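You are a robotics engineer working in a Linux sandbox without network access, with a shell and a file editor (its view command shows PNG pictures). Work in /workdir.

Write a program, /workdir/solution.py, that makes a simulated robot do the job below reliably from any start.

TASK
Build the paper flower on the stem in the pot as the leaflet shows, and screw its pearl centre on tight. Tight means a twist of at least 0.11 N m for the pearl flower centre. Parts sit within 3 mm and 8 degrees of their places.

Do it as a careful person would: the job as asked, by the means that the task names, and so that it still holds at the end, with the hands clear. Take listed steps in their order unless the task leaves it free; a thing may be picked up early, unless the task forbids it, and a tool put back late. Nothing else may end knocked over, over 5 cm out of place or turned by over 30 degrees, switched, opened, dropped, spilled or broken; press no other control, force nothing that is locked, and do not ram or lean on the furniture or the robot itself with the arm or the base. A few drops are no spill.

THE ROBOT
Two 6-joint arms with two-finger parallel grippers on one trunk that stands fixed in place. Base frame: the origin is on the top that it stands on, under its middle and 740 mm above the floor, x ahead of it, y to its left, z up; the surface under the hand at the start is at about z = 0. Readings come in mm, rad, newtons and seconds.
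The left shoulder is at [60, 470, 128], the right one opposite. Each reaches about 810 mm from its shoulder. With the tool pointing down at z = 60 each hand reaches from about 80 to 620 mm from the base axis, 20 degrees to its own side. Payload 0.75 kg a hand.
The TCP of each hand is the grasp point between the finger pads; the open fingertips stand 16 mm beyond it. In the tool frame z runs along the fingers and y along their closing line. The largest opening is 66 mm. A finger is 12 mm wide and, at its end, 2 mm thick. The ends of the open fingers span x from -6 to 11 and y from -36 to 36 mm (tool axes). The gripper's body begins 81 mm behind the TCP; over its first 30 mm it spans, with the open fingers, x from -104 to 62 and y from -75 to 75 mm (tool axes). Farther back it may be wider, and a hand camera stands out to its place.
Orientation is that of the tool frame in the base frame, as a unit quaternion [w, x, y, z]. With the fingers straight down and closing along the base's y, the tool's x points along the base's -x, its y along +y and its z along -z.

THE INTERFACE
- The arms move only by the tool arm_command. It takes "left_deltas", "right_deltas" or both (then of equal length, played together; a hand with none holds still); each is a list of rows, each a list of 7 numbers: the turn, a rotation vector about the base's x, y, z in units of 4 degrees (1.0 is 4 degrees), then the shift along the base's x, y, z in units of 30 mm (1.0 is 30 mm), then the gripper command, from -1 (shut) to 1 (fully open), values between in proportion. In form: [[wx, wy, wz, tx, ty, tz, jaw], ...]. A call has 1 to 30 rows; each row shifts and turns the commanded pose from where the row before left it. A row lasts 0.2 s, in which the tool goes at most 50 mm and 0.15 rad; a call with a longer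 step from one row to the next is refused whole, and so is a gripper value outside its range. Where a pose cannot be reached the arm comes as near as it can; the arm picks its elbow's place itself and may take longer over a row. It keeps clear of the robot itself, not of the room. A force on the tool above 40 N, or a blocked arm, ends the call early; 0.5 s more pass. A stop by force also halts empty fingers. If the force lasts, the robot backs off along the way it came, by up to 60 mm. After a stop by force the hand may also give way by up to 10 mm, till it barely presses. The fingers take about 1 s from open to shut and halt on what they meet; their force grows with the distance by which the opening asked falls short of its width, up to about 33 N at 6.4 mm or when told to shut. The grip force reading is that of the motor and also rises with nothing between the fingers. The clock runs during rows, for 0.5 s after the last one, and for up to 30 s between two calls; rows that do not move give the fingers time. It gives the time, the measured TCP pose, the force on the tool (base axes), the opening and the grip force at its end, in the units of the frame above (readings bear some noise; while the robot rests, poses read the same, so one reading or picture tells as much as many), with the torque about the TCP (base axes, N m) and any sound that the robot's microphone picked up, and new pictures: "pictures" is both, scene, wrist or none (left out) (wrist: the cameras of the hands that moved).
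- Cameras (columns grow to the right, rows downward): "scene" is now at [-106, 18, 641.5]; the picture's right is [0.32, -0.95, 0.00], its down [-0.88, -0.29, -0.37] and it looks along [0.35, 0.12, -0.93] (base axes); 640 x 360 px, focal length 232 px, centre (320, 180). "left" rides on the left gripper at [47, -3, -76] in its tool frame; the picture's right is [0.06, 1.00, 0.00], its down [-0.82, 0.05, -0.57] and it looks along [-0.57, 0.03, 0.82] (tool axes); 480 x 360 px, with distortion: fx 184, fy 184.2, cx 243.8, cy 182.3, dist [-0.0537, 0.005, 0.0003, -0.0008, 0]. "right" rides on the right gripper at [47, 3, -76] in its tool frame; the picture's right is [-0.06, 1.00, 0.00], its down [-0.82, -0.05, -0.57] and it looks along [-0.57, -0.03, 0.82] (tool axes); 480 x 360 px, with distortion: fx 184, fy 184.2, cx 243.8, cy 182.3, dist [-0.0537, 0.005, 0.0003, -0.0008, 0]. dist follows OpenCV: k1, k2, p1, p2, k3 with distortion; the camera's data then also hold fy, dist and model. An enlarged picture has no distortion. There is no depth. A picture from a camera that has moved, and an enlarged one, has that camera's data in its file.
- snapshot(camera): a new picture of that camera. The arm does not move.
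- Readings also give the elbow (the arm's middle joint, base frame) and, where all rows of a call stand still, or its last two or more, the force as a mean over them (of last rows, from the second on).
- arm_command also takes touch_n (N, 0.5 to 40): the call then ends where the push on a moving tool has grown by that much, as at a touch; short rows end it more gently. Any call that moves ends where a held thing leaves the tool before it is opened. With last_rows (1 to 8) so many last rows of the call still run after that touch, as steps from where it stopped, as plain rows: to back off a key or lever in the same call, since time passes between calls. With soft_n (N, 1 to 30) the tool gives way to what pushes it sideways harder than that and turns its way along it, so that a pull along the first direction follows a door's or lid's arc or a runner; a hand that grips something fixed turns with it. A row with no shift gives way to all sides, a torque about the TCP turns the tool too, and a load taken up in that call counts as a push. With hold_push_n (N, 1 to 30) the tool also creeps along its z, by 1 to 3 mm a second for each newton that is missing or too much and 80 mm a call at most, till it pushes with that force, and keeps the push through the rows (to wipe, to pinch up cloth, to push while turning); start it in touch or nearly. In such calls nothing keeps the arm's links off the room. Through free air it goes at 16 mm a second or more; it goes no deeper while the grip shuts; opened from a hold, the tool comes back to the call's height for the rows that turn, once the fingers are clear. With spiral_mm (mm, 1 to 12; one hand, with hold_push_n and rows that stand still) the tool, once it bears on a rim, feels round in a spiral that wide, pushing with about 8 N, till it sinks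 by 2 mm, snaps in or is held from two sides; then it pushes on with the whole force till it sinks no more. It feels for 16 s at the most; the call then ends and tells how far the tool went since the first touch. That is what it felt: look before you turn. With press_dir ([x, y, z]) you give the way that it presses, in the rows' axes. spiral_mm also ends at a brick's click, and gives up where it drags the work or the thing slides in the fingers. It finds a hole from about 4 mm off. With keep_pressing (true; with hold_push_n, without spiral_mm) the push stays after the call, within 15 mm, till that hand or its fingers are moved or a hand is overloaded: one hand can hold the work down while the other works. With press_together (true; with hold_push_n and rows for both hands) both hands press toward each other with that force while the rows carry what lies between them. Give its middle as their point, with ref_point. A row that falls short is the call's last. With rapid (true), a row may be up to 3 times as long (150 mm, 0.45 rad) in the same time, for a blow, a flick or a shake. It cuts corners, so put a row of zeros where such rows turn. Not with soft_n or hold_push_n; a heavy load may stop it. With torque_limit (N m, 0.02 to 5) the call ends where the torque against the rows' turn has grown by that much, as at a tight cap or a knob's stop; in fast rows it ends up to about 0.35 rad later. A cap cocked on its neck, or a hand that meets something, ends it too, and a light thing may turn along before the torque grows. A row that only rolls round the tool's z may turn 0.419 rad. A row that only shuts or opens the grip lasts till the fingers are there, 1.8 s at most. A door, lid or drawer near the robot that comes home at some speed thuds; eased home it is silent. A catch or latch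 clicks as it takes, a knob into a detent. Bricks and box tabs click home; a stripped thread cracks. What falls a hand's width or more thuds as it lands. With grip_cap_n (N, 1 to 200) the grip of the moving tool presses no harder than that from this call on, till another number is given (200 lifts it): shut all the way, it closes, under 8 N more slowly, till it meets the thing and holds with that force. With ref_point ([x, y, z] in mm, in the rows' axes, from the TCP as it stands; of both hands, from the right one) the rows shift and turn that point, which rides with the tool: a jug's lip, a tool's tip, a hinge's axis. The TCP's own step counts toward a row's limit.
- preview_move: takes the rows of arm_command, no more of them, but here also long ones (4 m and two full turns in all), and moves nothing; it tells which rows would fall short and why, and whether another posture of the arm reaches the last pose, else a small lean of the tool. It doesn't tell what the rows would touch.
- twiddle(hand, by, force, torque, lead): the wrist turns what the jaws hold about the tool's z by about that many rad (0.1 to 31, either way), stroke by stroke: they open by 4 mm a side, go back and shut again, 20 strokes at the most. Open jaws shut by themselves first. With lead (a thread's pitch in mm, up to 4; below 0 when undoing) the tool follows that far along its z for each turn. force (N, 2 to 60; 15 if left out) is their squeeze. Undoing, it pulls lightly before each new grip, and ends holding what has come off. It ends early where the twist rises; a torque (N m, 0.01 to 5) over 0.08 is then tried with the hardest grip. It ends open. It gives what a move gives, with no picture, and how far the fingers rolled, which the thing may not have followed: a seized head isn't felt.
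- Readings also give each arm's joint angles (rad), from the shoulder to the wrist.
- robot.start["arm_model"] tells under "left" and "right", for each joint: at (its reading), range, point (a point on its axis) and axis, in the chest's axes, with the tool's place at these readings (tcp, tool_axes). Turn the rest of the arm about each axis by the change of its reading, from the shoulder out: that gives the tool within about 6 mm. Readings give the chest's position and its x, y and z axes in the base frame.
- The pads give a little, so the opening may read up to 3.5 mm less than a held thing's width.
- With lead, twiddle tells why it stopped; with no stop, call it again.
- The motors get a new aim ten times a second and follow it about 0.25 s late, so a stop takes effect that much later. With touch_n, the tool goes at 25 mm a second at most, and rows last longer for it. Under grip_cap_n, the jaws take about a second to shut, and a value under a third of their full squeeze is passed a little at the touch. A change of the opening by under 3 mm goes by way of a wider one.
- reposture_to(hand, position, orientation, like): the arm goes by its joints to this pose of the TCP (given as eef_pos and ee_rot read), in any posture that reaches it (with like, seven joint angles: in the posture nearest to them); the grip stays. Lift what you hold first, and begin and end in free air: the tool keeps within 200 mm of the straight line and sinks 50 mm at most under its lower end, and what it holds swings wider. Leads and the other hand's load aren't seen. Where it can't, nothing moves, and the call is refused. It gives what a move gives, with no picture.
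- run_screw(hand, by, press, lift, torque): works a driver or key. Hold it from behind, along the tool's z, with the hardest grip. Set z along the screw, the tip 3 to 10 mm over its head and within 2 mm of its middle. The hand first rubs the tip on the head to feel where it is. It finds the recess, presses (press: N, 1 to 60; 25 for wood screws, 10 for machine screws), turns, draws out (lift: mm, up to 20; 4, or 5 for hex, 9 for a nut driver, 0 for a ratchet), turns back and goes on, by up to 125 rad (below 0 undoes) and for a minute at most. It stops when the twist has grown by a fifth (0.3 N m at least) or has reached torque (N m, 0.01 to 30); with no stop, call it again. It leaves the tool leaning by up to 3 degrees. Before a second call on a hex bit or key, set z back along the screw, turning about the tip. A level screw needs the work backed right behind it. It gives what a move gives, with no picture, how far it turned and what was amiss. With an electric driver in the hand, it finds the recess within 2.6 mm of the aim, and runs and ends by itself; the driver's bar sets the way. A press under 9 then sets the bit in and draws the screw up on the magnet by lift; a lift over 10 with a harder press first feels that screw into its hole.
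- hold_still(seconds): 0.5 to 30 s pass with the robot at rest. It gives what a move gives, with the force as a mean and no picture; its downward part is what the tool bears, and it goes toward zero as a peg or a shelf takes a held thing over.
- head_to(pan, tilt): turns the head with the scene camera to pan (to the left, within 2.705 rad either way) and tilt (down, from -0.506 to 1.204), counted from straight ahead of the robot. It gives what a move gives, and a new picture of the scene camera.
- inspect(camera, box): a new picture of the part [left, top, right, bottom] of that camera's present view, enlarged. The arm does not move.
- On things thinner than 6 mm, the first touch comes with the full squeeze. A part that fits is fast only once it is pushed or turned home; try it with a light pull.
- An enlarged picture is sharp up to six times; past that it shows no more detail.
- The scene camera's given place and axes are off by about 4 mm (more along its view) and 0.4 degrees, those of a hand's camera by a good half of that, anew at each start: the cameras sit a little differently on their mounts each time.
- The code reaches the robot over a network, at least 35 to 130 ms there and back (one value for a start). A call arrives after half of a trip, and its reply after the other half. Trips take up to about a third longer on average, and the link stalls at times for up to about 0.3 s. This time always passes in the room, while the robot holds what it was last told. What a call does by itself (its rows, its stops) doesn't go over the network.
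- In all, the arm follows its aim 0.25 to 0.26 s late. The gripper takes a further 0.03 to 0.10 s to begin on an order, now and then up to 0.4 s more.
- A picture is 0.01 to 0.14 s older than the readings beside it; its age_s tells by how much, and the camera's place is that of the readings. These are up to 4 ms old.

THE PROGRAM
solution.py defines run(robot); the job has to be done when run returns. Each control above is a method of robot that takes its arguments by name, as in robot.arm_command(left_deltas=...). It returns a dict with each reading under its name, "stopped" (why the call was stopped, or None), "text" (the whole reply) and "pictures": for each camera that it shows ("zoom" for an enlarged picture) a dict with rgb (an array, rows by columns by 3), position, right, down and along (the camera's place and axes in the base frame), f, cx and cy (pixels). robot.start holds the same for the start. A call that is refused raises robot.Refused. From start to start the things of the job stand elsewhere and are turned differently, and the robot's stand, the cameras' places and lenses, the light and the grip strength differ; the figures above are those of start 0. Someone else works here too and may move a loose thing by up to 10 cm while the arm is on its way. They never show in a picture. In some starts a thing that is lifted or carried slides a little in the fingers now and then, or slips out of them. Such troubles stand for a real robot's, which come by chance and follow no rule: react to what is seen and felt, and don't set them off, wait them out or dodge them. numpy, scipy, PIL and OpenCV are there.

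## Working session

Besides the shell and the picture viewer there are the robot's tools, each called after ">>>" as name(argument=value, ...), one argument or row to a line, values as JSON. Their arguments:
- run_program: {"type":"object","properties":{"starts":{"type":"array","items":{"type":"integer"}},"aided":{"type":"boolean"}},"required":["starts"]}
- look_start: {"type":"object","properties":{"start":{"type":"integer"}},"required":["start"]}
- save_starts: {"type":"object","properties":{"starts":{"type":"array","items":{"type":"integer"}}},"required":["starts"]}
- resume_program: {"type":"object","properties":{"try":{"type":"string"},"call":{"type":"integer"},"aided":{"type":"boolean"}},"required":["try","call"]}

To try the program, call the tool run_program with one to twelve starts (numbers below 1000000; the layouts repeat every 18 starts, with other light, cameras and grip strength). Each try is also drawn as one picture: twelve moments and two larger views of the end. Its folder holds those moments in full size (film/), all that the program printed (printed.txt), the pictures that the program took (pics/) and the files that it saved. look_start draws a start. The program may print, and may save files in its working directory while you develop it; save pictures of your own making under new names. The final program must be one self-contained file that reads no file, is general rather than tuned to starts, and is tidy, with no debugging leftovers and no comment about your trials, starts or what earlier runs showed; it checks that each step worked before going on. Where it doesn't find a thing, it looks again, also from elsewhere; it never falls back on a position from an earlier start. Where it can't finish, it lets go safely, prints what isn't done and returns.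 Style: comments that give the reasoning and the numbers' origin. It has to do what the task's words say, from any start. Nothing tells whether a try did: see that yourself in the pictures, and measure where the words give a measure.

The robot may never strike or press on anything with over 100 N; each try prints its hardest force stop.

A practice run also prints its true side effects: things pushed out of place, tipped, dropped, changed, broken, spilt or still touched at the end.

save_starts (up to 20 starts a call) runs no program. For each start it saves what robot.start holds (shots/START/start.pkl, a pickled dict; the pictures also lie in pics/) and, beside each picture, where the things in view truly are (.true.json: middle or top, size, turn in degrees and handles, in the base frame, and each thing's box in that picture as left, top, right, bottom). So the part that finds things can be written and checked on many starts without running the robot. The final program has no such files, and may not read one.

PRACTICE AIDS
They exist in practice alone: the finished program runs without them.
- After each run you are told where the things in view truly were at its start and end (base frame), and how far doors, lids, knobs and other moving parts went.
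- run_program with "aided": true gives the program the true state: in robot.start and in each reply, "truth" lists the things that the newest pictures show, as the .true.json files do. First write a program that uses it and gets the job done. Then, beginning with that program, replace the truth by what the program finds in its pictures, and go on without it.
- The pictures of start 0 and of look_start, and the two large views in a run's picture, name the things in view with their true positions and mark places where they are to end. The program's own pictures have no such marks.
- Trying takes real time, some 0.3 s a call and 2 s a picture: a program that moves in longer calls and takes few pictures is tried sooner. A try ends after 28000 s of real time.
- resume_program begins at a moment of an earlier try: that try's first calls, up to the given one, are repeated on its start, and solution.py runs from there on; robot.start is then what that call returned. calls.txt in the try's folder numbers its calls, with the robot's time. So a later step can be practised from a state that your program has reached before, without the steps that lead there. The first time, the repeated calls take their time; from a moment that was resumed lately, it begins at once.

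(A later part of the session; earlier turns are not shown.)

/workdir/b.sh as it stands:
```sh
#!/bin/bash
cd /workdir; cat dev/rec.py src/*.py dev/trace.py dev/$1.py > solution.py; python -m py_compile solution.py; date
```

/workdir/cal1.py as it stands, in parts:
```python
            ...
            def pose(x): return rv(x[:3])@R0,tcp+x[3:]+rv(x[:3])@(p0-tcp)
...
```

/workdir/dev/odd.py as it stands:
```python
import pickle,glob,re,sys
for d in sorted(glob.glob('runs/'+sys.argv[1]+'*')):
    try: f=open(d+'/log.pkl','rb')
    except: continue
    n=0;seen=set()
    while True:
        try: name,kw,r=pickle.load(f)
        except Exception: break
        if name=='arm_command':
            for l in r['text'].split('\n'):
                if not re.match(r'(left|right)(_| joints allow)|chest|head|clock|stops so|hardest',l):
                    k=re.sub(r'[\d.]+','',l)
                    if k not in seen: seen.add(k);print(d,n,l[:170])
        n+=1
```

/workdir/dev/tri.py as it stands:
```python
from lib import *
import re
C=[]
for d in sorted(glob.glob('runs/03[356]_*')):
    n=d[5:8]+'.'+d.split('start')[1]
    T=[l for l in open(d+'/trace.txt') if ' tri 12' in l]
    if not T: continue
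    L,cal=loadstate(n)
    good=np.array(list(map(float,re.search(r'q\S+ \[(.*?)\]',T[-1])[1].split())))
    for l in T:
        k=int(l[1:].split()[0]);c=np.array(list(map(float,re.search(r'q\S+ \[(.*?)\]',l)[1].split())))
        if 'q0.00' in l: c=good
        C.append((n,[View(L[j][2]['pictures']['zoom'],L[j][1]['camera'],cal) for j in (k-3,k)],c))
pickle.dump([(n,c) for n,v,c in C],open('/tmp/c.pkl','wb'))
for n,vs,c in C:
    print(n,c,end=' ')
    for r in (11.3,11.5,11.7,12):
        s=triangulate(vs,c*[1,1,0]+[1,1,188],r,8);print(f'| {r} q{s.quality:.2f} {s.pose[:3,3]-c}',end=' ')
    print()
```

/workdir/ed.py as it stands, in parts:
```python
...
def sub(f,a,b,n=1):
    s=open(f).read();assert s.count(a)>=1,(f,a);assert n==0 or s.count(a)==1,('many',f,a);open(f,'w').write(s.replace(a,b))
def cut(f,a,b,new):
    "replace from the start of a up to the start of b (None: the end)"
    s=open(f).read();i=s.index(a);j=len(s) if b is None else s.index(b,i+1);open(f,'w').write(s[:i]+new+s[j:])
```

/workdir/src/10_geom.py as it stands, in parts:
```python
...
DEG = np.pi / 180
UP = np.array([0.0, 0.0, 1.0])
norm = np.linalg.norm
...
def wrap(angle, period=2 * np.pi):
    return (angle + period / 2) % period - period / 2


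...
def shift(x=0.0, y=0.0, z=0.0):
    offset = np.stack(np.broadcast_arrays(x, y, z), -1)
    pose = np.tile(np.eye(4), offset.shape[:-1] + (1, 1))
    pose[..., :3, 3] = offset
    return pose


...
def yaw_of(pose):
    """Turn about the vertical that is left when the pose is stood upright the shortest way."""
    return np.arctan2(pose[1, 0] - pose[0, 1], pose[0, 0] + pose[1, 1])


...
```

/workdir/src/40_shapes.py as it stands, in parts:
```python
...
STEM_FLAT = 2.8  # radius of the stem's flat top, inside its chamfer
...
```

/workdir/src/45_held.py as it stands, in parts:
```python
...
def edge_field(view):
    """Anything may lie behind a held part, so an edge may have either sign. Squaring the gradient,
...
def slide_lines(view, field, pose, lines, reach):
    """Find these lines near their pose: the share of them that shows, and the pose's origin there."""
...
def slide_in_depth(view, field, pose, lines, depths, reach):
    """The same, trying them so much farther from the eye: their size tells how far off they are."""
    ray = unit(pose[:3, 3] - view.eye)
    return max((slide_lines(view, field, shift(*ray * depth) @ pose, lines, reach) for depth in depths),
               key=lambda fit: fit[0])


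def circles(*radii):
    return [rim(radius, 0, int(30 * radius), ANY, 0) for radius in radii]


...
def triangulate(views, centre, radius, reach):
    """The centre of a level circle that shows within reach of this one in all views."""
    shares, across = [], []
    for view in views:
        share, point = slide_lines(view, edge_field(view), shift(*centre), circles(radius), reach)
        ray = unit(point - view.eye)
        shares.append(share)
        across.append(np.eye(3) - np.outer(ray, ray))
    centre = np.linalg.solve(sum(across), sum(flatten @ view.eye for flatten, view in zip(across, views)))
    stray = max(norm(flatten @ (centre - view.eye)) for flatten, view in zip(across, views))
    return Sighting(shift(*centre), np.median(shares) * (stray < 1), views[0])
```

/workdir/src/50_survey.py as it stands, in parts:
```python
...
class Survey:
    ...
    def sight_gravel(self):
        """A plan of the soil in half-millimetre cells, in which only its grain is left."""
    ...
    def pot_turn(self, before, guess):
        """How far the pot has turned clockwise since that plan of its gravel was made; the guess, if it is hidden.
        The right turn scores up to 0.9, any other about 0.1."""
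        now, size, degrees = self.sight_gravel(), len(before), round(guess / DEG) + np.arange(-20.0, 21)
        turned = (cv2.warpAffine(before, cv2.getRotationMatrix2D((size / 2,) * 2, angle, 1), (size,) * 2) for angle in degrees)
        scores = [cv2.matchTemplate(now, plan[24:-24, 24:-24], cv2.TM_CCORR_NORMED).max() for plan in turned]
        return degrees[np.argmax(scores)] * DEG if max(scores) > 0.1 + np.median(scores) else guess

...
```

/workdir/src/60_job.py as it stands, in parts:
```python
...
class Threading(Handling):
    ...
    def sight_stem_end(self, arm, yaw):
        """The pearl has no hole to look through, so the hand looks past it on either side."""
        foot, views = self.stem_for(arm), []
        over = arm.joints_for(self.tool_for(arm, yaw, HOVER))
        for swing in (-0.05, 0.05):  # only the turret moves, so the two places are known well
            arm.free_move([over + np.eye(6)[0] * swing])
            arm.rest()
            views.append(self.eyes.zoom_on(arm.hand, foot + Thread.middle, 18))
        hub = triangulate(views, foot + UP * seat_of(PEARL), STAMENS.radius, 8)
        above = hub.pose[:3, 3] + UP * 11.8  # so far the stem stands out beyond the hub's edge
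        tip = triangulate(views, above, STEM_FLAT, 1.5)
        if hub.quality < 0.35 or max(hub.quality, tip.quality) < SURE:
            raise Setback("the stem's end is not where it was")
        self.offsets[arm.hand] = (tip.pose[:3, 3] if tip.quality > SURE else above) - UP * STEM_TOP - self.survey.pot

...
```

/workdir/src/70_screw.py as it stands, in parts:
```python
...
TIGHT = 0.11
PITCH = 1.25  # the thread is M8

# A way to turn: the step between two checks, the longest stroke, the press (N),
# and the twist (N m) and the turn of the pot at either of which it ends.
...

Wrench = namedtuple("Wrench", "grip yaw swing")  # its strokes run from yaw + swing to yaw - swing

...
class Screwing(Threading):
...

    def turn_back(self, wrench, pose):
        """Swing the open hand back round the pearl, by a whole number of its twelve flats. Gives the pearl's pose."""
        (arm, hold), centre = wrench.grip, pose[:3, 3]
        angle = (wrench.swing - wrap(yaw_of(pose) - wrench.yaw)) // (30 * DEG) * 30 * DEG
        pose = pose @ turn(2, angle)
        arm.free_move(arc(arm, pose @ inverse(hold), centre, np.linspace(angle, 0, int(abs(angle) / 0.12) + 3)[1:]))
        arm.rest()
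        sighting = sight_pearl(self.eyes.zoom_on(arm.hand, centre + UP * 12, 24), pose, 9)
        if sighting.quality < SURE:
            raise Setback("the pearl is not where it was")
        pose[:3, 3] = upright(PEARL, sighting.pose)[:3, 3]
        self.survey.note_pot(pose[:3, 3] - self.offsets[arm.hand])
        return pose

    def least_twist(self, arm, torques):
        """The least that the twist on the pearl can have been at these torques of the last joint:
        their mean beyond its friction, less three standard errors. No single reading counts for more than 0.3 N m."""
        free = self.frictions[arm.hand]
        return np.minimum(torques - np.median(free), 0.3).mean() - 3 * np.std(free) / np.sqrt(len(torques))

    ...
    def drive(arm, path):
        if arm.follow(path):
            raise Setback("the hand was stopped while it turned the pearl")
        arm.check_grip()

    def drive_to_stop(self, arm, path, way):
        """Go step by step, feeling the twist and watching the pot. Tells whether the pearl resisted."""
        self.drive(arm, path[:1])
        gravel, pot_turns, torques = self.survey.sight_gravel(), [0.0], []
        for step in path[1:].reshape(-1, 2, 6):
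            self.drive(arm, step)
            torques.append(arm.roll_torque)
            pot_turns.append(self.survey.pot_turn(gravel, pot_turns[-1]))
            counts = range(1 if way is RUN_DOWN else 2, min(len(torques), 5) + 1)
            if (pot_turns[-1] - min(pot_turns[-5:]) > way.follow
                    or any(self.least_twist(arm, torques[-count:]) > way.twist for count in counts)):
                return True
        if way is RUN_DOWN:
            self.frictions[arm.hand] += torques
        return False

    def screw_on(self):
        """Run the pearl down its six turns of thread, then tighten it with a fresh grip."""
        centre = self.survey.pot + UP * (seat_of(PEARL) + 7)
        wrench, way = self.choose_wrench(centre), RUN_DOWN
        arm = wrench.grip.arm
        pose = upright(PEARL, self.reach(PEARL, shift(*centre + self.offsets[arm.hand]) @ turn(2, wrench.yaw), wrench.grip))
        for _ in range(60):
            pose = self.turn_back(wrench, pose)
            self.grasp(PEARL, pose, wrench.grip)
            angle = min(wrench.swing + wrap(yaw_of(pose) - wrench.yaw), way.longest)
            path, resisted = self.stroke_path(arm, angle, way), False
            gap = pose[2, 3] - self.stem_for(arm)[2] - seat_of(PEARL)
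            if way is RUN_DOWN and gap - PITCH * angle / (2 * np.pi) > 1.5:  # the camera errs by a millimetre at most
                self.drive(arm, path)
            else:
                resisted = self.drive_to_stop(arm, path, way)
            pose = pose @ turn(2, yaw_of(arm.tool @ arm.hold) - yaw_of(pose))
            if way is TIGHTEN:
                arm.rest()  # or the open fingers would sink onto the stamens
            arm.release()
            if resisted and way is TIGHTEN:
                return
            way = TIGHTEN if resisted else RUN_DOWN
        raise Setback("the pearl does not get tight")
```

```bash
cd /workdir && cat > e_.py <<'E'
from ed import *
sub('src/45_held.py',"""        share, point = slide_lines(view, edge_field(view), shift(*centre), circles(radius), reach)
""","""        depths = np.linspace(-reach, reach, 7)
        share, point = slide_in_depth(view, edge_field(view), shift(*centre), circles(radius), depths, reach)
""")
sub('src/60_job.py',"""STAMENS.radius, 8)
        above = hub.pose[:3, 3] + UP * 11.8  # so far the stem stands out beyond the hub's edge""","""STAMENS.radius - 0.3, 9)  # the middle of its chamfer
        above = hub.pose[:3, 3] + UP * 11.3  # so far the stem stands out beyond that""")
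f='src/70_screw.py'
sub(f,"""PITCH = 1.25  # the thread is M8
""","""PITCH = 1.25  # the thread is M8
POT_FOOT = 45.0  # radius on which the pot rubs on the bench
""")
cut(f,"# A way to turn:","Wrench = ","""# A way to turn: the step between two checks; how far before the middle of the hand's range a stroke may begin, and
# how long it may be; the press (N); and the twist (N m) and the turn of the pot at either of which it ends.
# In the middle of the range, shoulder and elbow stand still, so their friction does not spoil the press.
Way = namedtuple("Way", "step back longest press twist follow")
RUN_DOWN = Way(10 * DEG, 180 * DEG, 360 * DEG, 3.0, 0.02, 2.5 * DEG)
TIGHTEN = Way(4 * DEG, 20 * DEG, 28 * DEG, 7.0, TIGHT + 0.02, 3.5 * DEG)

""")
sub(f,"def turn_back(self, wrench, pose):","def turn_back(self, wrench, pose, way):")
sub(f,"angle = (wrench.swing - wrap(yaw_of(pose) - wrench.yaw)) //","angle = (min(wrench.swing, way.back) - wrap(yaw_of(pose) - wrench.yaw)) //")
sub(f,"self.turn_back(wrench, pose)","self.turn_back(wrench, pose, way)")
sub(f,"""        gravel, pot_turns, torques = self.survey.sight_gravel(), [0.0], []
        for step in path[1:].reshape(-1, 2, 6):
            self.drive(arm, step)
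            torques.append(arm.roll_torque)
            pot_turns.append(self.survey.pot_turn(gravel, pot_turns[-1]))
""","""        gravel, pot_turns, torques, slid = self.survey.sight_gravel(), [0.0], [], 0.0
        for step in path[1:].reshape(-1, 2, 6):
            before = arm.tool @ arm.hold
            self.drive(arm, step)
            torques.append(arm.roll_torque)
            # A pot that slides also spins more easily, so as much of its turn does not count.
            slid += norm((arm.tool @ arm.hold - before)[:2, 3])
            pot_turns.append(self.survey.pot_turn(gravel, pot_turns[-1]) - slid / POT_FOOT)
""")
E
./py e_.py; cat ed.py; sed -n 1,25p src/70_screw.py
cat >> dev/tri.py <<'E'
rng=np.random.default_rng(0)
for n,vs,c in C:
    print(n,end=' ')
    for k in range(5):
        s=triangulate(vs,c*[1,1,0]+[*rng.uniform(-5,5,2),188],11.7,9);print(f'| q{s.quality:.2f} {np.round(s.pose[:3,3]-c,1)}',end=' ')
    t=triangulate(vs,s.pose[:3,3]+UP*11.3,STEM_FLAT,1.5)
    print('TIP',round(t.quality,2),t.pose[:3,3]-s.pose[:3,3])
E
./py dev/tri.py | tail -11
```

```text
import os
os.chdir('/workdir')
def sub(f,a,b,n=1):
    s=open(f).read();assert s.count(a)>=1,(f,a);assert n==0 or s.count(a)==1,('many',f,a);open(f,'w').write(s.replace(a,b))
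def cut(f,a,b,new):
    "replace from the start of a up to the start of b (None: the end)"
    s=open(f).read();i=s.index(a);j=len(s) if b is None else s.index(b,i+1);open(f,'w').write(s[:i]+new+s[j:])


# ------------------------------------------------------------------------------------------------
# Screwing the pearl on
# ------------------------------------------------------------------------------------------------

# Once the pearl is seated, the twist grows by 0.011 N m a degree. Two things tell that it is past TIGHT: the torque of
# the last joint, or that the pot turns along. Left alone the pot does so from 0.14 N m on; pressed down with 7 N,
# from 0.25. From about 0.3 N m on the pads ride over the pearl's corners, so turning any harder gains nothing.
TIGHT = 0.11
PITCH = 1.25  # the thread is M8
POT_FOOT = 45.0  # radius on which the pot rubs on the bench

# A way to turn: the step between two checks; how far before the middle of the hand's range a stroke may begin, and
# how long it may be; the press (N); and the twist (N m) and the turn of the pot at either of which it ends.
# In the middle of the range, shoulder and elbow stand still, so their friction does not spoil the press.
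Way = namedtuple("Way", "step back longest press twist follow")
RUN_DOWN = Way(10 * DEG, 180 * DEG, 360 * DEG, 3.0, 0.02, 2.5 * DEG)
TIGHTEN = Way(4 * DEG, 20 * DEG, 28 * DEG, 7.0, TIGHT + 0.02, 3.5 * DEG)

Wrench = namedtuple("Wrench", "grip yaw swing")  # its strokes run from yaw + swing to yaw - swing


def arc(arm, tool, centre, angles):
    """Postures in which the tool is turned clockwise by these angles about the plumb line through centre."""
033.8 | q0.82 [-0.2 -0.2  0.5] | q0.81 [-0.3 -0.3  0.7] | q0.79 [ 0.   0.2 -0.1] | q0.83 [-0.1 -0.   0.3] | q0.81 [-0.1  0.   0.3] TIP 0.95 [ 0.06 -0.02 11.57]
035.29 | q0.83 [ 0.  -0.2 -0.3] | q0.83 [ 0.  -0.1 -0.2] | q0.88 [ 0.  -0.1 -0.2] | q0.88 [ 0.  -0.1 -0.3] | q0.89 [ 0.  -0.   0.1] TIP 0.82 [-0.67 -0.31 11.66]
035.30 | q0.81 [-0.2 -0.4  0.8] | q0.82 [-0.1 -0.1  0.6] | q0.82 [-0.2 -0.2  0.7] | q0.76 [0.  0.1 0.2] | q0.82 [-0.1 -0.1  0.5] TIP 0.96 [ 0.15  0.39 11.91]
035.31 | q0.82 [ 0.1  0.1 -0. ] | q0.81 [ 0.   0.3 -0.2] | q0.83 [0.  0.2 0.1] | q0.81 [ 0.1  0.2 -0.1] | q0.81 [0.  0.1 0.2] TIP 0.96 [-0.49 -0.59 11.87]
036.16 | q0.83 [-0.3 -0.1  0.5] | q0.83 [-0.3 -0.2  0.5] | q0.83 [-0.2 -0.   0.4] | q0.84 [-0.2  0.   0.2] | q0.81 [-0.3 -0.2  0.6] TIP 0.95 [ 0.12 -0.02 11.32]
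036.20 | q0.76 [ 0.1 -0.2 -0.2] | q0.72 [ 0.3 -0.4 -0.3] | q0.73 [-0.2  0.1  0.3] | q0.79 [-0. -0.  0.] | q0.73 [ 0.2 -0.3 -0.1] TIP 0.81 [-0.27  0.58 11.85]
036.25 | q0.81 [-0.2 -0.3  0.5] | q0.80 [-0.3 -0.3  0.3] | q0.80 [-0.2 -0.4  0.5] | q0.76 [-0.1 -0.3  0.4] | q0.81 [-0.2 -0.4  0.3] TIP 0.97 [ 0.51 -0.48 12.16]
036.25 | q0.67 [ 0.  -0.1 -0.2] | q0.67 [ 0.  -0.3 -0.3] | q0.68 [-0.1 -0.2  0.2] | q0.67 [ 0.1 -0.2 -0.5] | q0.66 [ 0.1  0.1 -0.2] TIP 0.79 [ 0.42 -0.88 11.86]
036.29 | q0.78 [-0.3 -0.3  1.3] | q0.77 [-0.3 -0.3  1.1] | q0.78 [-0.4 -0.4  1.2] | q0.75 [-0.3 -0.4  1.6] | q0.77 [-0.2 -0.3  0.9] TIP 0.97 [-0.05  0.1  12.03]
036.33 | q0.75 [-0.3 -0.2  0.8] | q0.75 [-0.4 -0.2  0.9] | q0.75 [-0.3 -0.1  0.7] | q0.73 [-0.2 -0.2  0.8] | q0.74 [-0.6 -0.3  1.2] TIP 0.92 [-0.37  0.3  11.31]
036.35 | q0.83 [-0.1 -0.1  0.6] | q0.79 [-0.1  0.   0.6] | q0.82 [-0.2  0.1  0.4] | q0.82 [-0.1  0.2  0.3] | q0.80 [-0.1  0.1  0.4] TIP 0.96 [-0.08 -0.03 11.8 ]
```

```bash
cd /workdir && cat > e_.py <<'E'
from ed import *
sub('src/60_job.py',"UP * 11.3","UP * 11.8")
f='src/70_screw.py'
cut(f,"        gravel, pot_turns, torques, slid","        if way is RUN_DOWN:\n            self.fr","""        gravel, pot_turn, slid = self.survey.sight_gravel(), 0.0, 0.0
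        spins, torques = [0.0], []
        for step in path[1:].reshape(-1, 2, 6):
            before = arm.tool @ arm.hold
            self.drive(arm, step)
            torques.append(arm.roll_torque)
            pot_turn = self.survey.pot_turn(gravel, pot_turn)
            slid += norm((arm.tool @ arm.hold - before)[:2, 3])
            spins.append(pot_turn - slid / POT_FOOT)  # a pot that slides also turns more easily: that does not count
            counts = range(1 if way is RUN_DOWN else 2, min(len(torques), 5) + 1)
            if (spins[-1] - min(spins[-5:]) > way.follow
                    or any(self.least_twist(arm, torques[-count:]) > way.twist for count in counts)):
                return True
""")
E
./py e_.py; ./b.sh full
```

```text
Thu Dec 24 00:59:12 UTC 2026
```

>>> run_program(
  starts=[38,24,28,22,23,18],
  aided=true,
)

```text
start 38: the program ran to its end; ended at 1487 s after 1365 calls; force stops 0; side effects: none; picture: runs/037_start38/film.png
truly, at the start (base frame, mm): weighted flower pot middle [399.0, 8.0, 99.0], turned 118.0 degrees; green paper leaf pair middle [454.0, -237.0, 18.0], turned 77.0 degrees; green stem sleeve middle [227.0, 21.0, 23.0], turned -33.0 degrees; teal paper calyx middle [105.0, -141.0, 6.0], turned 180.0 degrees; large purple petal ring middle [471.0, 305.0, 21.0], turned -97.0 degrees; pink petal ring middle [272.0, 341.0, 18.0], turned -93.0 degrees; small white petal ring middle [280.0, -341.0, 13.0], turned -137.0 degrees; yellow stamen ring middle [348.0, 207.0, 12.0], turned -1.0 degrees; pearl flower centre middle [169.0, 5.0, 12.0], turned -75.0 degrees; leaf board middle [343.0, -235.0, 3.0], turned -90.0 degrees; petal board middle [348.0, 263.0, 3.0], turned -89.0 degrees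; flower leaflet middle [623.0, -74.0, 133.0], turned -93.0 degrees; orange t-shirt middle [297.0, 537.0, 40.0], its own corners (two of the hem, then the upper outer ends) [[378.0, 556.0, 11.0], [298.0, 570.0, 6.0], [224.0, 604.0, 6.0], [329.0, 459.0, 11.0]], the middle of its top edge [217.0, 499.0, 16.0], 19% lying open
truly, at the end (base frame, mm): weighted flower pot middle [404.0, 38.0, 99.0], turned -16.0 degrees; green paper leaf pair middle [404.0, 38.0, 82.0], turned 74.0 degrees; green stem sleeve middle [404.0, 38.0, 104.0], turned 117.0 degrees; teal paper calyx middle [402.0, 34.0, 133.0], turned -119.0 degrees; large purple petal ring middle [404.0, 38.0, 154.0], turned -78.0 degrees; pink petal ring middle [404.0, 38.0, 162.0], turned 11.0 degrees; small white petal ring middle [406.0, 36.0, 170.0], turned -38.0 degrees; yellow stamen ring middle [404.0, 38.0, 181.0], turned 180.0 degrees; pearl flower centre middle [404.0, 38.0, 199.0], turned -114.0 degrees; orange t-shirt middle [297.0, 537.0, 40.0], its own corners (two of the hem, then the upper outer ends) [[378.0, 556.0, 11.0], [298.0, 570.0, 6.0], [224.0, 604.0, 6.0], [329.0, 459.0, 11.0]], the middle of its top edge [217.0, 499.0, 16.0], 19% lying open; t-shirt tray middle [383.0, 543.0, 23.0], turned -90.0 degrees; blue t-shirt middle [467.0, 549.0, 34.0], its own corners (two of the hem, then the upper outer ends) [[514.0, 572.0, 6.0], [501.0, 512.0, 5.0], [480.0, 470.0, 5.0], [436.0, 579.0, 5.0]], the middle of its top edge [480.0, 493.0, 33.0], 19% lying open; petal board middle [348.0, 263.0, 3.0], turned -89.0 degrees; leaf board middle [343.0, -235.0, 3.0], turned -90.0 degrees
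Done: all eight parts are on the stem, and the pearl is tight.

start 24: the program ran to its end; ended at 1174 s after 916 calls; force stops 0; side effects: none; picture: runs/037_start24/film.png
truly, at the start (base frame, mm): weighted flower pot middle [384.0, 8.0, 99.0], turned -170.0 degrees; green paper leaf pair middle [399.0, -147.0, 18.0], turned 154.0 degrees; green stem sleeve middle [347.0, 133.0, 29.0], turned -174.0 degrees; teal paper calyx middle [353.0, -292.0, 12.0], turned 148.0 degrees; large purple petal ring middle [482.0, 340.0, 21.0], turned -70.0 degrees; pink petal ring middle [187.0, 279.0, 16.0], turned 59.0 degrees; small white petal ring middle [213.0, -89.0, 10.0], turned 14.0 degrees; yellow stamen ring middle [157.0, 33.0, 6.0], turned 54.0 degrees; pearl flower centre middle [448.0, -281.0, 18.0], turned -73.0 degrees; leaf board middle [325.0, -229.0, 3.0], turned -87.0 degrees; petal board middle [341.0, 267.0, 3.0], turned -88.0 degrees; flower leaflet middle [630.0, 12.0, 133.0], turned -91.0 degrees
truly, at the end (base frame, mm): weighted flower pot middle [376.0, 13.0, 99.0], turned 169.0 degrees; green paper leaf pair middle [375.0, 14.0, 82.0], turned 63.0 degrees; green stem sleeve middle [376.0, 14.0, 104.0], turned -109.0 degrees; teal paper calyx middle [380.0, 11.0, 133.0], turned -24.0 degrees; large purple petal ring middle [376.0, 13.0, 154.0], turned 27.0 degrees; pink petal ring middle [376.0, 14.0, 162.0], turned 169.0 degrees; small white petal ring middle [375.0, 11.0, 170.0], turned -105.0 degrees; yellow stamen ring middle [376.0, 13.0, 181.0], turned 76.0 degrees; pearl flower centre middle [376.0, 13.0, 199.0], turned 147.0 degrees; orange t-shirt middle [297.0, 537.0, 40.0], its own corners (two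 of the hem, then the upper outer ends) [[378.0, 557.0, 11.0], [298.0, 570.0, 6.0], [224.0, 604.0, 6.0], [329.0, 459.0, 11.0]], the middle of its top edge [217.0, 499.0, 16.0], 19% lying open; t-shirt tray middle [383.0, 543.0, 23.0], turned -90.0 degrees; blue t-shirt middle [467.0, 549.0, 34.0], its own corners (two of the hem, then the upper outer ends) [[514.0, 572.0, 6.0], [501.0, 512.0, 5.0], [479.0, 470.0, 5.0], [436.0, 579.0, 5.0]], the middle of its top edge [480.0, 493.0, 33.0], 19% lying open; petal board middle [341.0, 267.0, 3.0], turned -88.0 degrees; leaf board middle [325.0, -229.0, 3.0], turned -87.0 degrees
Setback: the stamen ring is not where it was.
Done: all eight parts are on the stem, and the pearl is tight.

start 28: the program ran to its end; ended at 958 s after 819 calls; force stops 0; side effects: none; picture: runs/037_start28/film.png
truly, at the start (base frame, mm): weighted flower pot middle [284.0, -74.0, 99.0], turned -90.0 degrees; green paper leaf pair middle [470.0, -262.0, 18.0], turned -92.0 degrees; green stem sleeve middle [255.0, 116.0, 29.0], turned -98.0 degrees; teal paper calyx middle [108.0, -185.0, 6.0], turned 53.0 degrees; large purple petal ring middle [422.0, 120.0, 21.0], turned -102.0 degrees; pink petal ring middle [245.0, 258.0, 18.0], turned -39.0 degrees; small white petal ring middle [277.0, -242.0, 13.0], turned 65.0 degrees; yellow stamen ring middle [108.0, -73.0, 6.0], turned -116.0 degrees; pearl flower centre middle [408.0, -107.0, 12.0], turned -122.0 degrees; petal board middle [343.0, 165.0, 3.0], turned -90.0 degrees; leaf board middle [330.0, -352.0, 3.0], turned -92.0 degrees; flower leaflet middle [626.0, -112.0, 133.0], turned -88.0 degrees; orange t-shirt middle [297.0, 437.0, 40.0], its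 own corners (two of the hem, then the upper outer ends) [[378.0, 456.0, 11.0], [298.0, 470.0, 6.0], [224.0, 504.0, 6.0], [329.0, 359.0, 11.0]], the middle of its top edge [217.0, 399.0, 16.0], 19% lying open; t-shirt tray middle [383.0, 443.0, 23.0], turned -90.0 degrees; blue t-shirt middle [467.0, 449.0, 34.0], its own corners (two of the hem, then the upper outer ends) [[514.0, 472.0, 6.0], [501.0, 412.0, 5.0], [480.0, 370.0, 5.0], [436.0, 479.0, 5.0]], the middle of its top edge [480.0, 393.0, 33.0], 19% lying open
truly, at the end (base frame, mm): weighted flower pot middle [282.0, -68.0, 99.0], turned -99.0 degrees; green paper leaf pair middle [281.0, -69.0, 82.0], turned 146.0 degrees; green stem sleeve middle [283.0, -68.0, 104.0], turned -11.0 degrees; large purple petal ring middle [282.0, -68.0, 154.0], turned -65.0 degrees; pink petal ring middle [281.0, -68.0, 162.0], turned 145.0 degrees; small white petal ring middle [284.0, -67.0, 170.0], turned 36.0 degrees; yellow stamen ring middle [282.0, -68.0, 181.0], turned -39.0 degrees; pearl flower centre middle [282.0, -68.0, 199.0], turned 149.0 degrees; orange t-shirt middle [297.0, 437.0, 40.0], its own corners (two of the hem, then the upper outer ends) [[378.0, 456.0, 11.0], [298.0, 470.0, 6.0], [224.0, 504.0, 6.0], [329.0, 359.0, 11.0]], the middle of its top edge [217.0, 399.0, 16.0], 19% lying open; t-shirt tray middle [383.0, 443.0, 23.0], turned -90.0 degrees; leaf board middle [330.0, -352.0, 3.0], turned -92.0 degrees; blue t-shirt middle [467.0, 449.0, 34.0], its own corners (two of the hem, then the upper outer ends) [[514.0, 472.0, 6.0], [501.0, 412.0, 5.0], [480.0, 370.0, 5.0], [436.0, 479.0, 5.0]], the middle of its top edge [480.0, 393.0, 33.0], 19% lying open; petal board middle [343.0, 165.0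, 3.0], turned -90.0 degrees
Done: all eight parts are on the stem, and the pearl is tight.

start 22: the program ran to its end; ended at 493 s after 420 calls; force stops 0; side effects: none; picture: runs/037_start22/film.png
truly, at the start (base frame, mm): weighted flower pot middle [266.0, -13.0, 99.0], turned -176.0 degrees; green paper leaf pair middle [427.0, -214.0, 18.0], turned 65.0 degrees; green stem sleeve middle [398.0, -23.0, 23.0], turned -47.0 degrees; teal paper calyx middle [151.0, -312.0, 8.0], turned 91.0 degrees; large purple petal ring middle [406.0, 331.0, 21.0], turned 92.0 degrees; pink petal ring middle [245.0, 330.0, 18.0], turned -88.0 degrees; small white petal ring middle [304.0, -293.0, 13.0], turned 156.0 degrees; yellow stamen ring middle [203.0, 215.0, 11.0], turned -26.0 degrees; pearl flower centre middle [137.0, -19.0, 12.0], turned 3.0 degrees; leaf board middle [324.0, -263.0, 3.0], turned -89.0 degrees; flower leaflet middle [623.0, -27.0, 133.0], turned -93.0 degrees; petal board middle [349.0, 264.0, 3.0], turned -88.0 degrees
truly, at the end (base frame, mm): weighted flower pot middle [266.0, -13.0, 99.0], turned -176.0 degrees; green paper leaf pair middle [265.0, -14.0, 82.0], turned 145.0 degrees; large purple petal ring middle [266.0, -13.0, 154.0], turned 176.0 degrees; pink petal ring middle [266.0, -13.0, 162.0], turned 145.0 degrees; small white petal ring middle [265.0, -16.0, 170.0], turned -108.0 degrees; yellow stamen ring middle [308.0, 388.0, 12.0], turned -24.0 degrees; pearl flower centre middle [137.0, -19.0, 12.0], turned 3.0 degrees; orange t-shirt middle [297.0, 537.0, 40.0], its own corners (two of the hem, then the upper outer ends) [[378.0, 557.0, 11.0], [298.0, 570.0, 6.0], [224.0, 604.0, 6.0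], [329.0, 459.0, 11.0]], the middle of its top edge [217.0, 499.0, 16.0], 19% lying open; t-shirt tray middle [383.0, 543.0, 23.0], turned -90.0 degrees; blue t-shirt middle [467.0, 549.0, 34.0], its own corners (two of the hem, then the upper outer ends) [[514.0, 572.0, 6.0], [501.0, 512.0, 5.0], [479.0, 470.0, 5.0], [436.0, 579.0, 5.0]], the middle of its top edge [480.0, 493.0, 33.0], 19% lying open; leaf board middle [324.0, -263.0, 3.0], turned -89.0 degrees; petal board middle [349.0, 264.0, 3.0], turned -88.0 degrees
Setback: the stamen ring has shifted in the fingers.
Setback: the left arm was stopped: stopped in row 19 (left hand): the held thing left the tool; the commanded pose is now the measured one.
Setback: no hand can take the stamen ring as it lies.
Setback: no hand can take the stamen ring as it lies.
Setback: no hand can take the stamen ring as it lies.
Setback: no hand can take the stamen ring as it lies.
Setback: no hand can take the stamen ring as it lies.
Setback: no hand can take the stamen ring as it lies.
Setback: no hand can take the stamen ring as it lies.
Giving up: 9 attempts have failed.
Not done: the stamen ring is not on the stem.
Not done: the pearl is not on the stem.
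Not done: the pearl is not screwed tight.

start 23: the program ran to its end; ended at 919 s after 699 calls; force stops 0; side effects: none; picture: runs/037_start23/film.png
truly, at the start (base frame, mm): weighted flower pot middle [259.0, -2.0, 99.0], turned 88.0 degrees; green paper leaf pair middle [332.0, -314.0, 18.0], turned -167.0 degrees; green stem sleeve middle [352.0, -115.0, 29.0], turned -91.0 degrees; teal paper calyx middle [46.0, -245.0, 6.0], turned 121.0 degrees; large purple petal ring middle [445.0, 309.0, 21.0], turned 38.0 degrees; pink petal ring middle [212.0, 299.0, 18.0], turned -18.0 degrees; small white petal ring middle [437.0, 7.0, 7.0], turned -75.0 degrees; yellow stamen ring middle [152.0, 187.0, 6.0], turned 154.0 degrees; pearl flower centre middle [329.0, -225.0, 18.0], turned -73.0 degrees; leaf board middle [330.0, -219.0, 3.0], turned -90.0 degrees; petal board middle [343.0, 265.0, 3.0], turned -90.0 degrees; flower leaflet middle [625.0, -18.0, 133.0], turned -92.0 degrees
truly, at the end (base frame, mm): weighted flower pot middle [260.0, -6.0, 99.0], turned 82.0 degrees; green paper leaf pair middle [260.0, -6.0, 82.0], turned -138.0 degrees; large purple petal ring middle [259.0, -7.0, 154.0], turned 70.0 degrees; pink petal ring middle [260.0, -6.0, 162.0], turned 160.0 degrees; small white petal ring middle [257.0, -6.0, 170.0], turned -177.0 degrees; yellow stamen ring middle [259.0, -6.0, 181.0], turned -30.0 degrees; pearl flower centre middle [260.0, -6.0, 199.0], turned -139.0 degrees; orange t-shirt middle [297.0, 537.0, 40.0], its own corners (two of the hem, then the upper outer ends) [[378.0, 557.0, 11.0], [298.0, 570.0, 6.0], [224.0, 604.0, 6.0], [329.0, 459.0, 11.0]], the middle of its top edge [217.0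, 499.0, 16.0], 19% lying open; t-shirt tray middle [383.0, 543.0, 23.0], turned -90.0 degrees; blue t-shirt middle [467.0, 549.0, 34.0], its own corners (two of the hem, then the upper outer ends) [[514.0, 572.0, 6.0], [501.0, 512.0, 5.0], [479.0, 470.0, 5.0], [436.0, 579.0, 5.0]], the middle of its top edge [480.0, 493.0, 33.0], 19% lying open; petal board middle [343.0, 265.0, 3.0], turned -90.0 degrees; leaf board middle [330.0, -219.0, 3.0], turned -90.0 degrees
Done: all eight parts are on the stem, and the pearl is tight.

start 18: the program ran to its end; ended at 974 s after 689 calls; force stops 0; side effects: none; picture: runs/037_start18/film.png
truly, at the start (base frame, mm): weighted flower pot middle [301.0, 4.0, 99.0], turned -91.0 degrees; green paper leaf pair middle [423.0, -37.0, 12.0], turned -96.0 degrees; green stem sleeve middle [347.0, -91.0, 23.0], turned -67.0 degrees; teal paper calyx middle [107.0, -113.0, 6.0], turned -108.0 degrees; large purple petal ring middle [385.0, 299.0, 21.0], turned 179.0 degrees; pink petal ring middle [196.0, 159.0, 16.0], turned 52.0 degrees; small white petal ring middle [336.0, -306.0, 13.0], turned 100.0 degrees; yellow stamen ring middle [210.0, 320.0, 12.0], turned 143.0 degrees; pearl flower centre middle [115.0, -244.0, 12.0], turned 176.0 degrees; leaf board middle [352.0, -262.0, 3.0], turned -89.0 degrees; petal board middle [346.0, 263.0, 3.0], turned -88.0 degrees; flower leaflet middle [617.0, -6.0, 133.0], turned -91.0 degrees
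truly, at the end (base frame, mm): weighted flower pot middle [298.0, 4.0, 99.0], turned -95.0 degrees; green paper leaf pair middle [299.0, 4.0, 82.0], turned -100.0 degrees; green stem sleeve middle [299.0, 4.0, 104.0], turned -165.0 degrees; teal paper calyx middle [303.0, 3.0, 133.0], turned -5.0 degrees; large purple petal ring middle [298.0, 4.0, 154.0], turned -10.0 degrees; pink petal ring middle [298.0, 5.0, 162.0], turned -160.0 degrees; small white petal ring middle [300.0, 4.0, 170.0], turned 7.0 degrees; yellow stamen ring middle [298.0, 4.0, 181.0], turned -7.0 degrees; pearl flower centre middle [298.0, 4.0, 199.0], turned 60.0 degrees; orange t-shirt middle [297.0, 537.0, 40.0], its own corners (two of the hem, then the upper outer ends) [[378.0, 556.0, 11.0], [298.0, 570.0, 6.0], [224.0, 604.0, 6.0], [329.0, 459.0, 11.0]], the middle of its top edge [217.0, 499.0, 16.0], 19% lying open; t-shirt tray middle [383.0, 543.0, 23.0], turned -90.0 degrees; blue t-shirt middle [467.0, 549.0, 34.0], its own corners (two of the hem, then the upper outer ends) [[514.0, 572.0, 6.0], [501.0, 512.0, 5.0], [480.0, 470.0, 5.0], [436.0, 579.0, 5.0]], the middle of its top edge [480.0, 493.0, 33.0], 19% lying open; leaf board middle [352.0, -262.0, 3.0], turned -89.0 degrees; petal board middle [347.0, 263.0, 3.0], turned -88.0 degrees
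Done: all eight parts are on the stem, and the pearl is tight.
```

```bash
cd /workdir; ./py dev/odd.py 037; for s in 38 24 28 23 18; do echo == $s; grep -E "wrench|drive_to_stop" runs/037_start$s/trace.txt | cut -c1-230 | tail -$([ $s = 38 ] && echo 45 || echo 8); done
```

```text
runs/037_start22 356 heard: thud
runs/037_start22 356 stopped in row 19 (left hand): the held thing left the tool; the commanded pose is now the measured one
== 38
[451 0s] choose_wrench left [ 5.6  0.  20.6] lean -34.0 side 0.0 spin 0.0 back 114
[582 0s] drive_to_stop left p3.0 False tot 1293 lo[-0.9 -0.9 -1.2] hi[0.  0.6 0.7] fr -0.005/0.054 w26.2 4 -1 -2 -4 -4 -11 3 -1 2
[609 0s] drive_to_stop left p3.0 False tot 1383 lo[-0.7 -0.4 -1.4] hi[0.4 0.6 0. ] fr -0.015/0.060 w25.9 -5 -6 -2 -9 -9 -13 1 1 7
[634 0s] drive_to_stop left p3.0 False tot 1473 lo[-0.8 -0.4 -1. ] hi[0.7 0.6 0.5] fr -0.005/0.056 w26.2 2 -1 -1 3 -4 4 6 7 3
[648 0s] drive_to_stop left p3.0 True tot 1593 lo[-0.1 -0.7 -0.4] hi[0.3 0.1 0.6] fr -0.005/0.056 w26.2 16r255 10r245 10r235
[672 0s] drive_to_stop left p7.0 False tot 1621 lo[-0.1 -0.1 -0.1] hi[1.  0.4 0.3] fr -0.005/0.056 w26.2 -1 -8 5 -5 -5 -6 -7
[700 0s] drive_to_stop left p3.0 False tot 1713 lo[-0.2  0.  -0.4] hi[0.8 0.8 0.5] fr -0.005/0.056 w26.2 2 0 -8 1 -1 -3 -7 4 9 -9
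[733 0s] drive_to_stop left p3.0 False tot 1832 lo[-0.3 -0.  -1.9] hi[0.8 0.8 0.2] fr -0.007/0.056 w25.9 -3 -8 -7 -10 1 -4 -3 -5 4 7 -6 5
[765 0s] drive_to_stop left p3.0 False tot 1952 lo[-0.2  0.  -1.2] hi[1.1 1.  0. ] fr -0.009/0.057 w25.9 2 -8 -5 2 -2 -7 -8 -6 -13 6 6 -0
[797 0s] drive_to_stop left p3.0 False tot 2072 lo[-0.2 -0.9 -1.5] hi[0.8 0.3 0. ] fr -0.012/0.056 w26.2 -0 -3 -10 -9 -2 4 -4 1 -10 5 2 -2
[831 0s] drive_to_stop left p3.0 False tot 2191 lo[ 0.  -0.6 -1.1] hi[1.  0.6 0.5] fr -0.005/0.057 w26.2 6 10 6 0 -3 2 6 -1 7 8 3 6
[857 0s] drive_to_stop left p3.0 True tot 2282 lo[-0.6 -0.7 -0.6] hi[0.2 0.8 0.1] fr -0.005/0.057 w26.2 0 -4 8 -2 2 5 9 33<1>r277
[879 0s] drive_to_stop left p7.0 False tot 2310 lo[-2.2 -0.2 -1. ] hi[4.  4.9 0.8] fr -0.005/0.057 w26.2 9<3>r277 14<3>r276 4<7>r275 3<10>r274 13<13>r274 18<15>r273 18<16>r272
[895 0s] drive_to_stop left p3.0 True tot 2413 lo[-1.8 -0.1  0. ] hi[0.  0.  0.1] fr -0.005/0.057 w26.6 21<3>r272
[920 0s] drive_to_stop left p7.0 False tot 2441 lo[-1.  -0.6 -2.5] hi[1.3 3.  0. ] fr -0.005/0.057 w26.2 13r272 9 9 11r272 19r272 1<2>r272 12<3>r271
[931 0s] drive_to_stop left p3.0 True tot 2539 lo[-2.2  0.  -0.3] hi[0.  0.9 0. ] fr -0.005/0.057 w26.4 20r271
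[955 0s] drive_to_stop left p7.0 False tot 2567 lo[-0.6  0.  -2.1] hi[3.  3.7 0. ] fr -0.005/0.057 w26.2 12r271 9 8 12r271 19r270 7<2>r270 13<4>r270
[966 0s] drive_to_stop left p3.0 True tot 2658 lo[-1.3 -0.6  0. ] hi[0.  0.  0.5] fr -0.005/0.057 w26.6 22<1>r270
[991 0s] drive_to_stop left p7.0 False tot 2686 lo[-0.2  0.  -2.8] hi[2.4 2.7 0. ] fr -0.005/0.057 w26.2 16r269 11r269 10 16r269 10<1>r269 13<2>r270 12<5>r269
[1003 0s] drive_to_stop left p3.0 True tot 2801 lo[-3.9  0.  -0.9] hi[0.  0.4 0. ] fr -0.005/0.057 w26.2 7<9>r269
[1031 0s] drive_to_stop left p7.0 False tot 2829 lo[-1.4  0.  -0.9] hi[4.2 6.1 0. ] fr -0.005/0.057 w25.4 15r268 3<1>r268 13<2>r268 3<5>r268 8<7>r268 0<8>r268 -2<9>r268
[1046 0s] drive_to_stop left p3.0 True tot 2937 lo[ 0.  -0.5 -0. ] hi[0. 0. 0.] fr -0.005/0.057 w25.9 26r269
[1070 0s] drive_to_stop left p7.0 False tot 2965 lo[-4.7  0.  -2. ] hi[3.4 5.2 0. ] fr -0.005/0.057 w26.6 2<1>r268 -4<6>r267 4<9>r268 4<13>r268 9<17>r268 23<19>r267 19<19>r268
[1082 0s] drive_to_stop left p3.0 True tot 3067 lo[-1.2  0.  -0.6] hi[0.  0.9 0. ] fr -0.005/0.057 w26.4 19r267
[1106 0s] drive_to_stop left p7.0 False tot 3095 lo[-1.3 -0.1 -1.4] hi[2.  4.3 0. ] fr -0.005/0.057 w26.2 8 -4 16r267 16r267 10<1>r266 7<4>r267 14<5>r267
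[1125 0s] drive_to_stop left p3.0 True tot 3191 lo[-0.7 -0.6 -1. ] hi[3.1 3.2 0. ] fr -0.005/0.057 w26.2 14r266 -1 18<2>r266 12<9>r266
[1153 0s] drive_to_stop left p7.0 False tot 3219 lo[-2.7 -0.  -1.8] hi[0.  0.9 0.4] fr -0.005/0.057 w26.2 15r266 17r266 15<2>r266 15<2>r266 -2<2>r266 13<2>r266 3<3>r265
[1164 0s] drive_to_stop left p3.0 True tot 3309 lo[-1.6  0.   0. ] hi[0.  0.8 0.2] fr -0.005/0.057 w26.2 20<1>r266
[1187 0s] drive_to_stop left p7.0 False tot 3337 lo[-1.6 -0.3 -1.7] hi[0.9 2.2 0. ] fr -0.005/0.057 w26.2 15<1>r265 18<1>r265 9<1>r265 -2<1>r265 6<1>r265 11<2>r265 8<5>r264
[1200 0s] drive_to_stop left p3.0 True tot 3450 lo[-0.5  0.  -0.4] hi[0.  1.3 0. ] fr -0.005/0.057 w26.4 22<4>r265
[1223 0s] drive_to_stop left p7.0 False tot 3478 lo[-3.4 -0.7 -1.5] hi[0. 0. 0.] fr -0.005/0.057 w26.2 4<3>r265 10<5>r265 13<5>r264 13<5>r264 10<5>r264 4<5>r264 10<5>r264
[1236 0s] drive_to_stop left p3.0 True tot 3584 lo[-1.6  0.   0. ] hi[0.  0.7 0.3] fr -0.005/0.057 w26.2 24<2>r264
[1258 0s] drive_to_stop left p7.0 False tot 3612 lo[-0.7 -0.4 -2.9] hi[0.1 0.9 0. ] fr -0.005/0.057 w25.9 25r264 13r264 20r264 22r264 13r264 7 16r263
[1269 0s] drive_to_stop left p3.0 True tot 3711 lo[-0.2  0.  -0.6] hi[0.  0.3 0. ] fr -0.005/0.057 w26.4 28<2>r263
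[1293 0s] drive_to_stop left p7.0 False tot 3739 lo[-1.8  0.  -2.2] hi[0.  1.4 0. ] fr -0.005/0.057 w26.2 21r263 22<1>r263 6<1>r264 10<1>r264 12<1>r264 20<1>r264 27<1>r263
[1305 0s] drive_to_stop left p3.0 True tot 3833 lo[-1.4  0.  -1.1] hi[0.  1.8 0. ] fr -0.005/0.057 w26.2 21<5>r263
[1327 0s] drive_to_stop left p7.0 False tot 3861 lo[-2.9 -1.5 -1.7] hi[0.  0.4 0.6] fr -0.005/0.057 w25.9 16<3>r263 20<3>r263 20<3>r263 13<3>r262 4<3>r262 8<3>r262 21<3>r262
[1338 0s] drive_to_stop left p3.0 True tot 3978 lo[-1.1  0.   0. ] hi[0.  1.1 0.2] fr -0.005/0.057 w26.2 19<6>r262
[1356 0s] drive_to_stop left p7.0 True tot 4006 lo[-4.7 -0.5 -0.9] hi[0.  0.2 1.3] fr -0.005/0.057 w26.9 23<2>r262 17<4>r262 15<5>r262 28<6>r262 22<6>r262
== 24
[775 0s] drive_to_stop left p3.0 True tot 2228 lo[-2.1 -0.2 -1.3] hi[0.7 0.6 0. ] fr -0.002/0.054 w26.4 -10 4 4 -1<1>r0 8<2>r352 23<3>r345
[797 0s] drive_to_stop left p7.0 False tot 2256 lo[-1.1 -0.1 -2.7] hi[0. 1. 0.] fr -0.002/0.054 w26.4 11<1>r343 22<2>r342 21<2>r341 11<2>r341 9<2>r341 0<2>r341 1<2>r341
[813 0s] drive_to_stop left p3.0 True tot 2378 lo[-0.2 -0.  -0.8] hi[0. 0. 0.] fr -0.002/0.054 w26.2 29<1>r341
[840 0s] drive_to_stop left p7.0 False tot 2406 lo[-1.4 -1.  -3.2] hi[0.  0.7 0. ] fr -0.002/0.054 w26.6 26<1>r340 12<2>r340 15<3>r340 11<3>r340 6<3>r340 0<3>r339 -2<3>r340
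[854 0s] drive_to_stop left p3.0 True tot 2522 lo[-0.5 -0.4 -0.1] hi[0. 0. 0.] fr -0.002/0.054 w26.2 26<2>r340
[878 0s] drive_to_stop left p7.0 False tot 2550 lo[-2.1 -0.3 -2.7] hi[0.  0.6 0. ] fr -0.002/0.054 w26.2 13<1>r339 18<2>r339 12<2>r339 9<2>r339 11<2>r339 5<2>r339 3<2>r339
[891 0s] drive_to_stop left p3.0 True tot 2659 lo[-1.1  0.   0. ] hi[0.  0.6 0.7] fr -0.002/0.054 w26.2 29<4>r339
[907 0s] drive_to_stop left p7.0 True tot 2687 lo[-1.3 -0.  -1.3] hi[0.  0.2 0. ] fr -0.002/0.054 w26.8 24<1>r339 22<1>r338 22<1>r338
== 28
[434 0s] choose_wrench right [-0.  0. 19.] lean 0.0 side 0.0 spin 0.0 back 110
[536 0s] drive_to_stop right p3.0 False tot 1110 lo[-1.5 -0.9 -1.8] hi[0.7 1.4 0. ] fr 0.044/0.027 w25.8 5<2>r347 2<2>r337 4<2>r327 5<2>r317 2<2>r307 5<2>r297 4<2>r287 2<2>r277 4<2>r267 4<3>r257 5<3>r247 3<3>r237
[613 0s] drive_to_stop right p3.0 False tot 1440 lo[-1.5 -1.6 -1.5] hi[1.  1.1 0.3] fr 0.044/0.025 w25.8 5<2>r21 4<2>r11 4<2>r0 5<2>r350 6<2>r340 1<2>r330 5<2>r320 7<2>r310 5<2>r301 4<3>r290 1<3>r280 3<3>r271
[691 0s] drive_to_stop right p3.0 False tot 1770 lo[-1.3 -1.7 -2.1] hi[0.8 0.5 0. ] fr 0.043/0.024 w25.8 1 -0 4 2 6 5 2 7 6 6 5 3
[771 0s] drive_to_stop right p3.0 False tot 2100 lo[-2.4 -1.  -1.8] hi[0.1 1.1 0. ] fr 0.043/0.023 w25.8 3<1>r82 4<1>r72 4<1>r62 5<1>r52 4<1>r42 2<1>r32 6<1>r22 1<1>r12 7<1>r2 5<1>r351 5<1>r342 3<1>r332
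[798 0s] drive_to_stop right p3.0 True tot 2430 lo[-1.3 -1.1  0. ] hi[0.5 0.  0.8] fr 0.043/0.023 w25.8 3 4 6 5 5 7 13r262 18<1>r255
[810 0s] drive_to_stop right p7.0 True tot 2458 lo[-0.6  0.   0. ] hi[0.  0.3 0.2] fr 0.043/0.023 w26.2 21r252 27r249
== 23
[424 0s] choose_wrench right [-0.  0. 19.] lean 0.0 side 0.0 spin 0.0 back 104
[561 0s] drive_to_stop right p3.0 False tot 1771 lo[-0.2 -1.2 -2.2] hi[1.1 0.  0. ] fr 0.039/0.028 w25.9 2<1>r295 2<1>r286 2<1>r276 9<1>r266 5<1>r255 1<1>r246 5<1>r236 5<1>r226 8<1>r216 4<1>r206 3<1>r196 1<1>r186
[643 0s] drive_to_stop right p3.0 False tot 2101 lo[-1.1 -0.9 -2.6] hi[1.5 0.8 0. ] fr 0.036/0.027 w25.9 -0 6 -1 6 4 5 1 -1 6 5 4 -0
[669 0s] drive_to_stop right p3.0 True tot 2431 lo[-1.   0.  -0.7] hi[0.  1.1 0. ] fr 0.036/0.027 w26.2 4 3 1 2 5 14r157
[690 0s] drive_to_stop right p7.0 True tot 2459 lo[-1.4 -1.6 -0.4] hi[1.2 0.4 0.6] fr 0.036/0.027 w26.2 12r154 13r151 14r148 21r144 20<2>r142 24<2>r139
== 18
[424 0s] choose_wrench left [ 3.9  0.  20.2] lean -18.0 side 0.0 spin 0.0 back 138
[553 0s] drive_to_stop left p3.0 False tot 1759 lo[-0.1  0.  -1.5] hi[2.  1.2 0. ] fr 0.014/0.039 w26.0 0 1 -3 -0 3 2 -1 -4 -2 -1 3 2
[584 0s] drive_to_stop left p3.0 False tot 1879 lo[-0.3 -0.  -1.3] hi[0.9 0.8 0.5] fr 0.003/0.043 w26.0 -4 -7 6 8 -3 3 -3 0 -5 -5 5 0
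[615 0s] drive_to_stop left p3.0 False tot 1999 lo[-0.5 -0.4 -1. ] hi[1.3 0.7 0.7] fr 0.003/0.042 w26.0 -2 5 3 10 6 -2 -3 1 -3 -1 -0 2
[652 0s] drive_to_stop left p3.0 False tot 2149 lo[-0.4 -0.1 -1.7] hi[1.5 1.1 0. ] fr 0.002/0.042 w26.0 5 -1 -0 4 -2 -2 -11 1 -4 -1 5 5
[666 0s] drive_to_stop left p3.0 True tot 2269 lo[-1.2 -0.4  0. ] hi[0.  0.  0.7] fr 0.002/0.042 w26.0 7<1>r173 18<1>r164
[680 0s] drive_to_stop left p7.0 True tot 2297 lo[ 0.   0.  -0.4] hi[0.6 0.7 0.1] fr 0.002/0.042 w26.2 17r162 25r159 31r156
```

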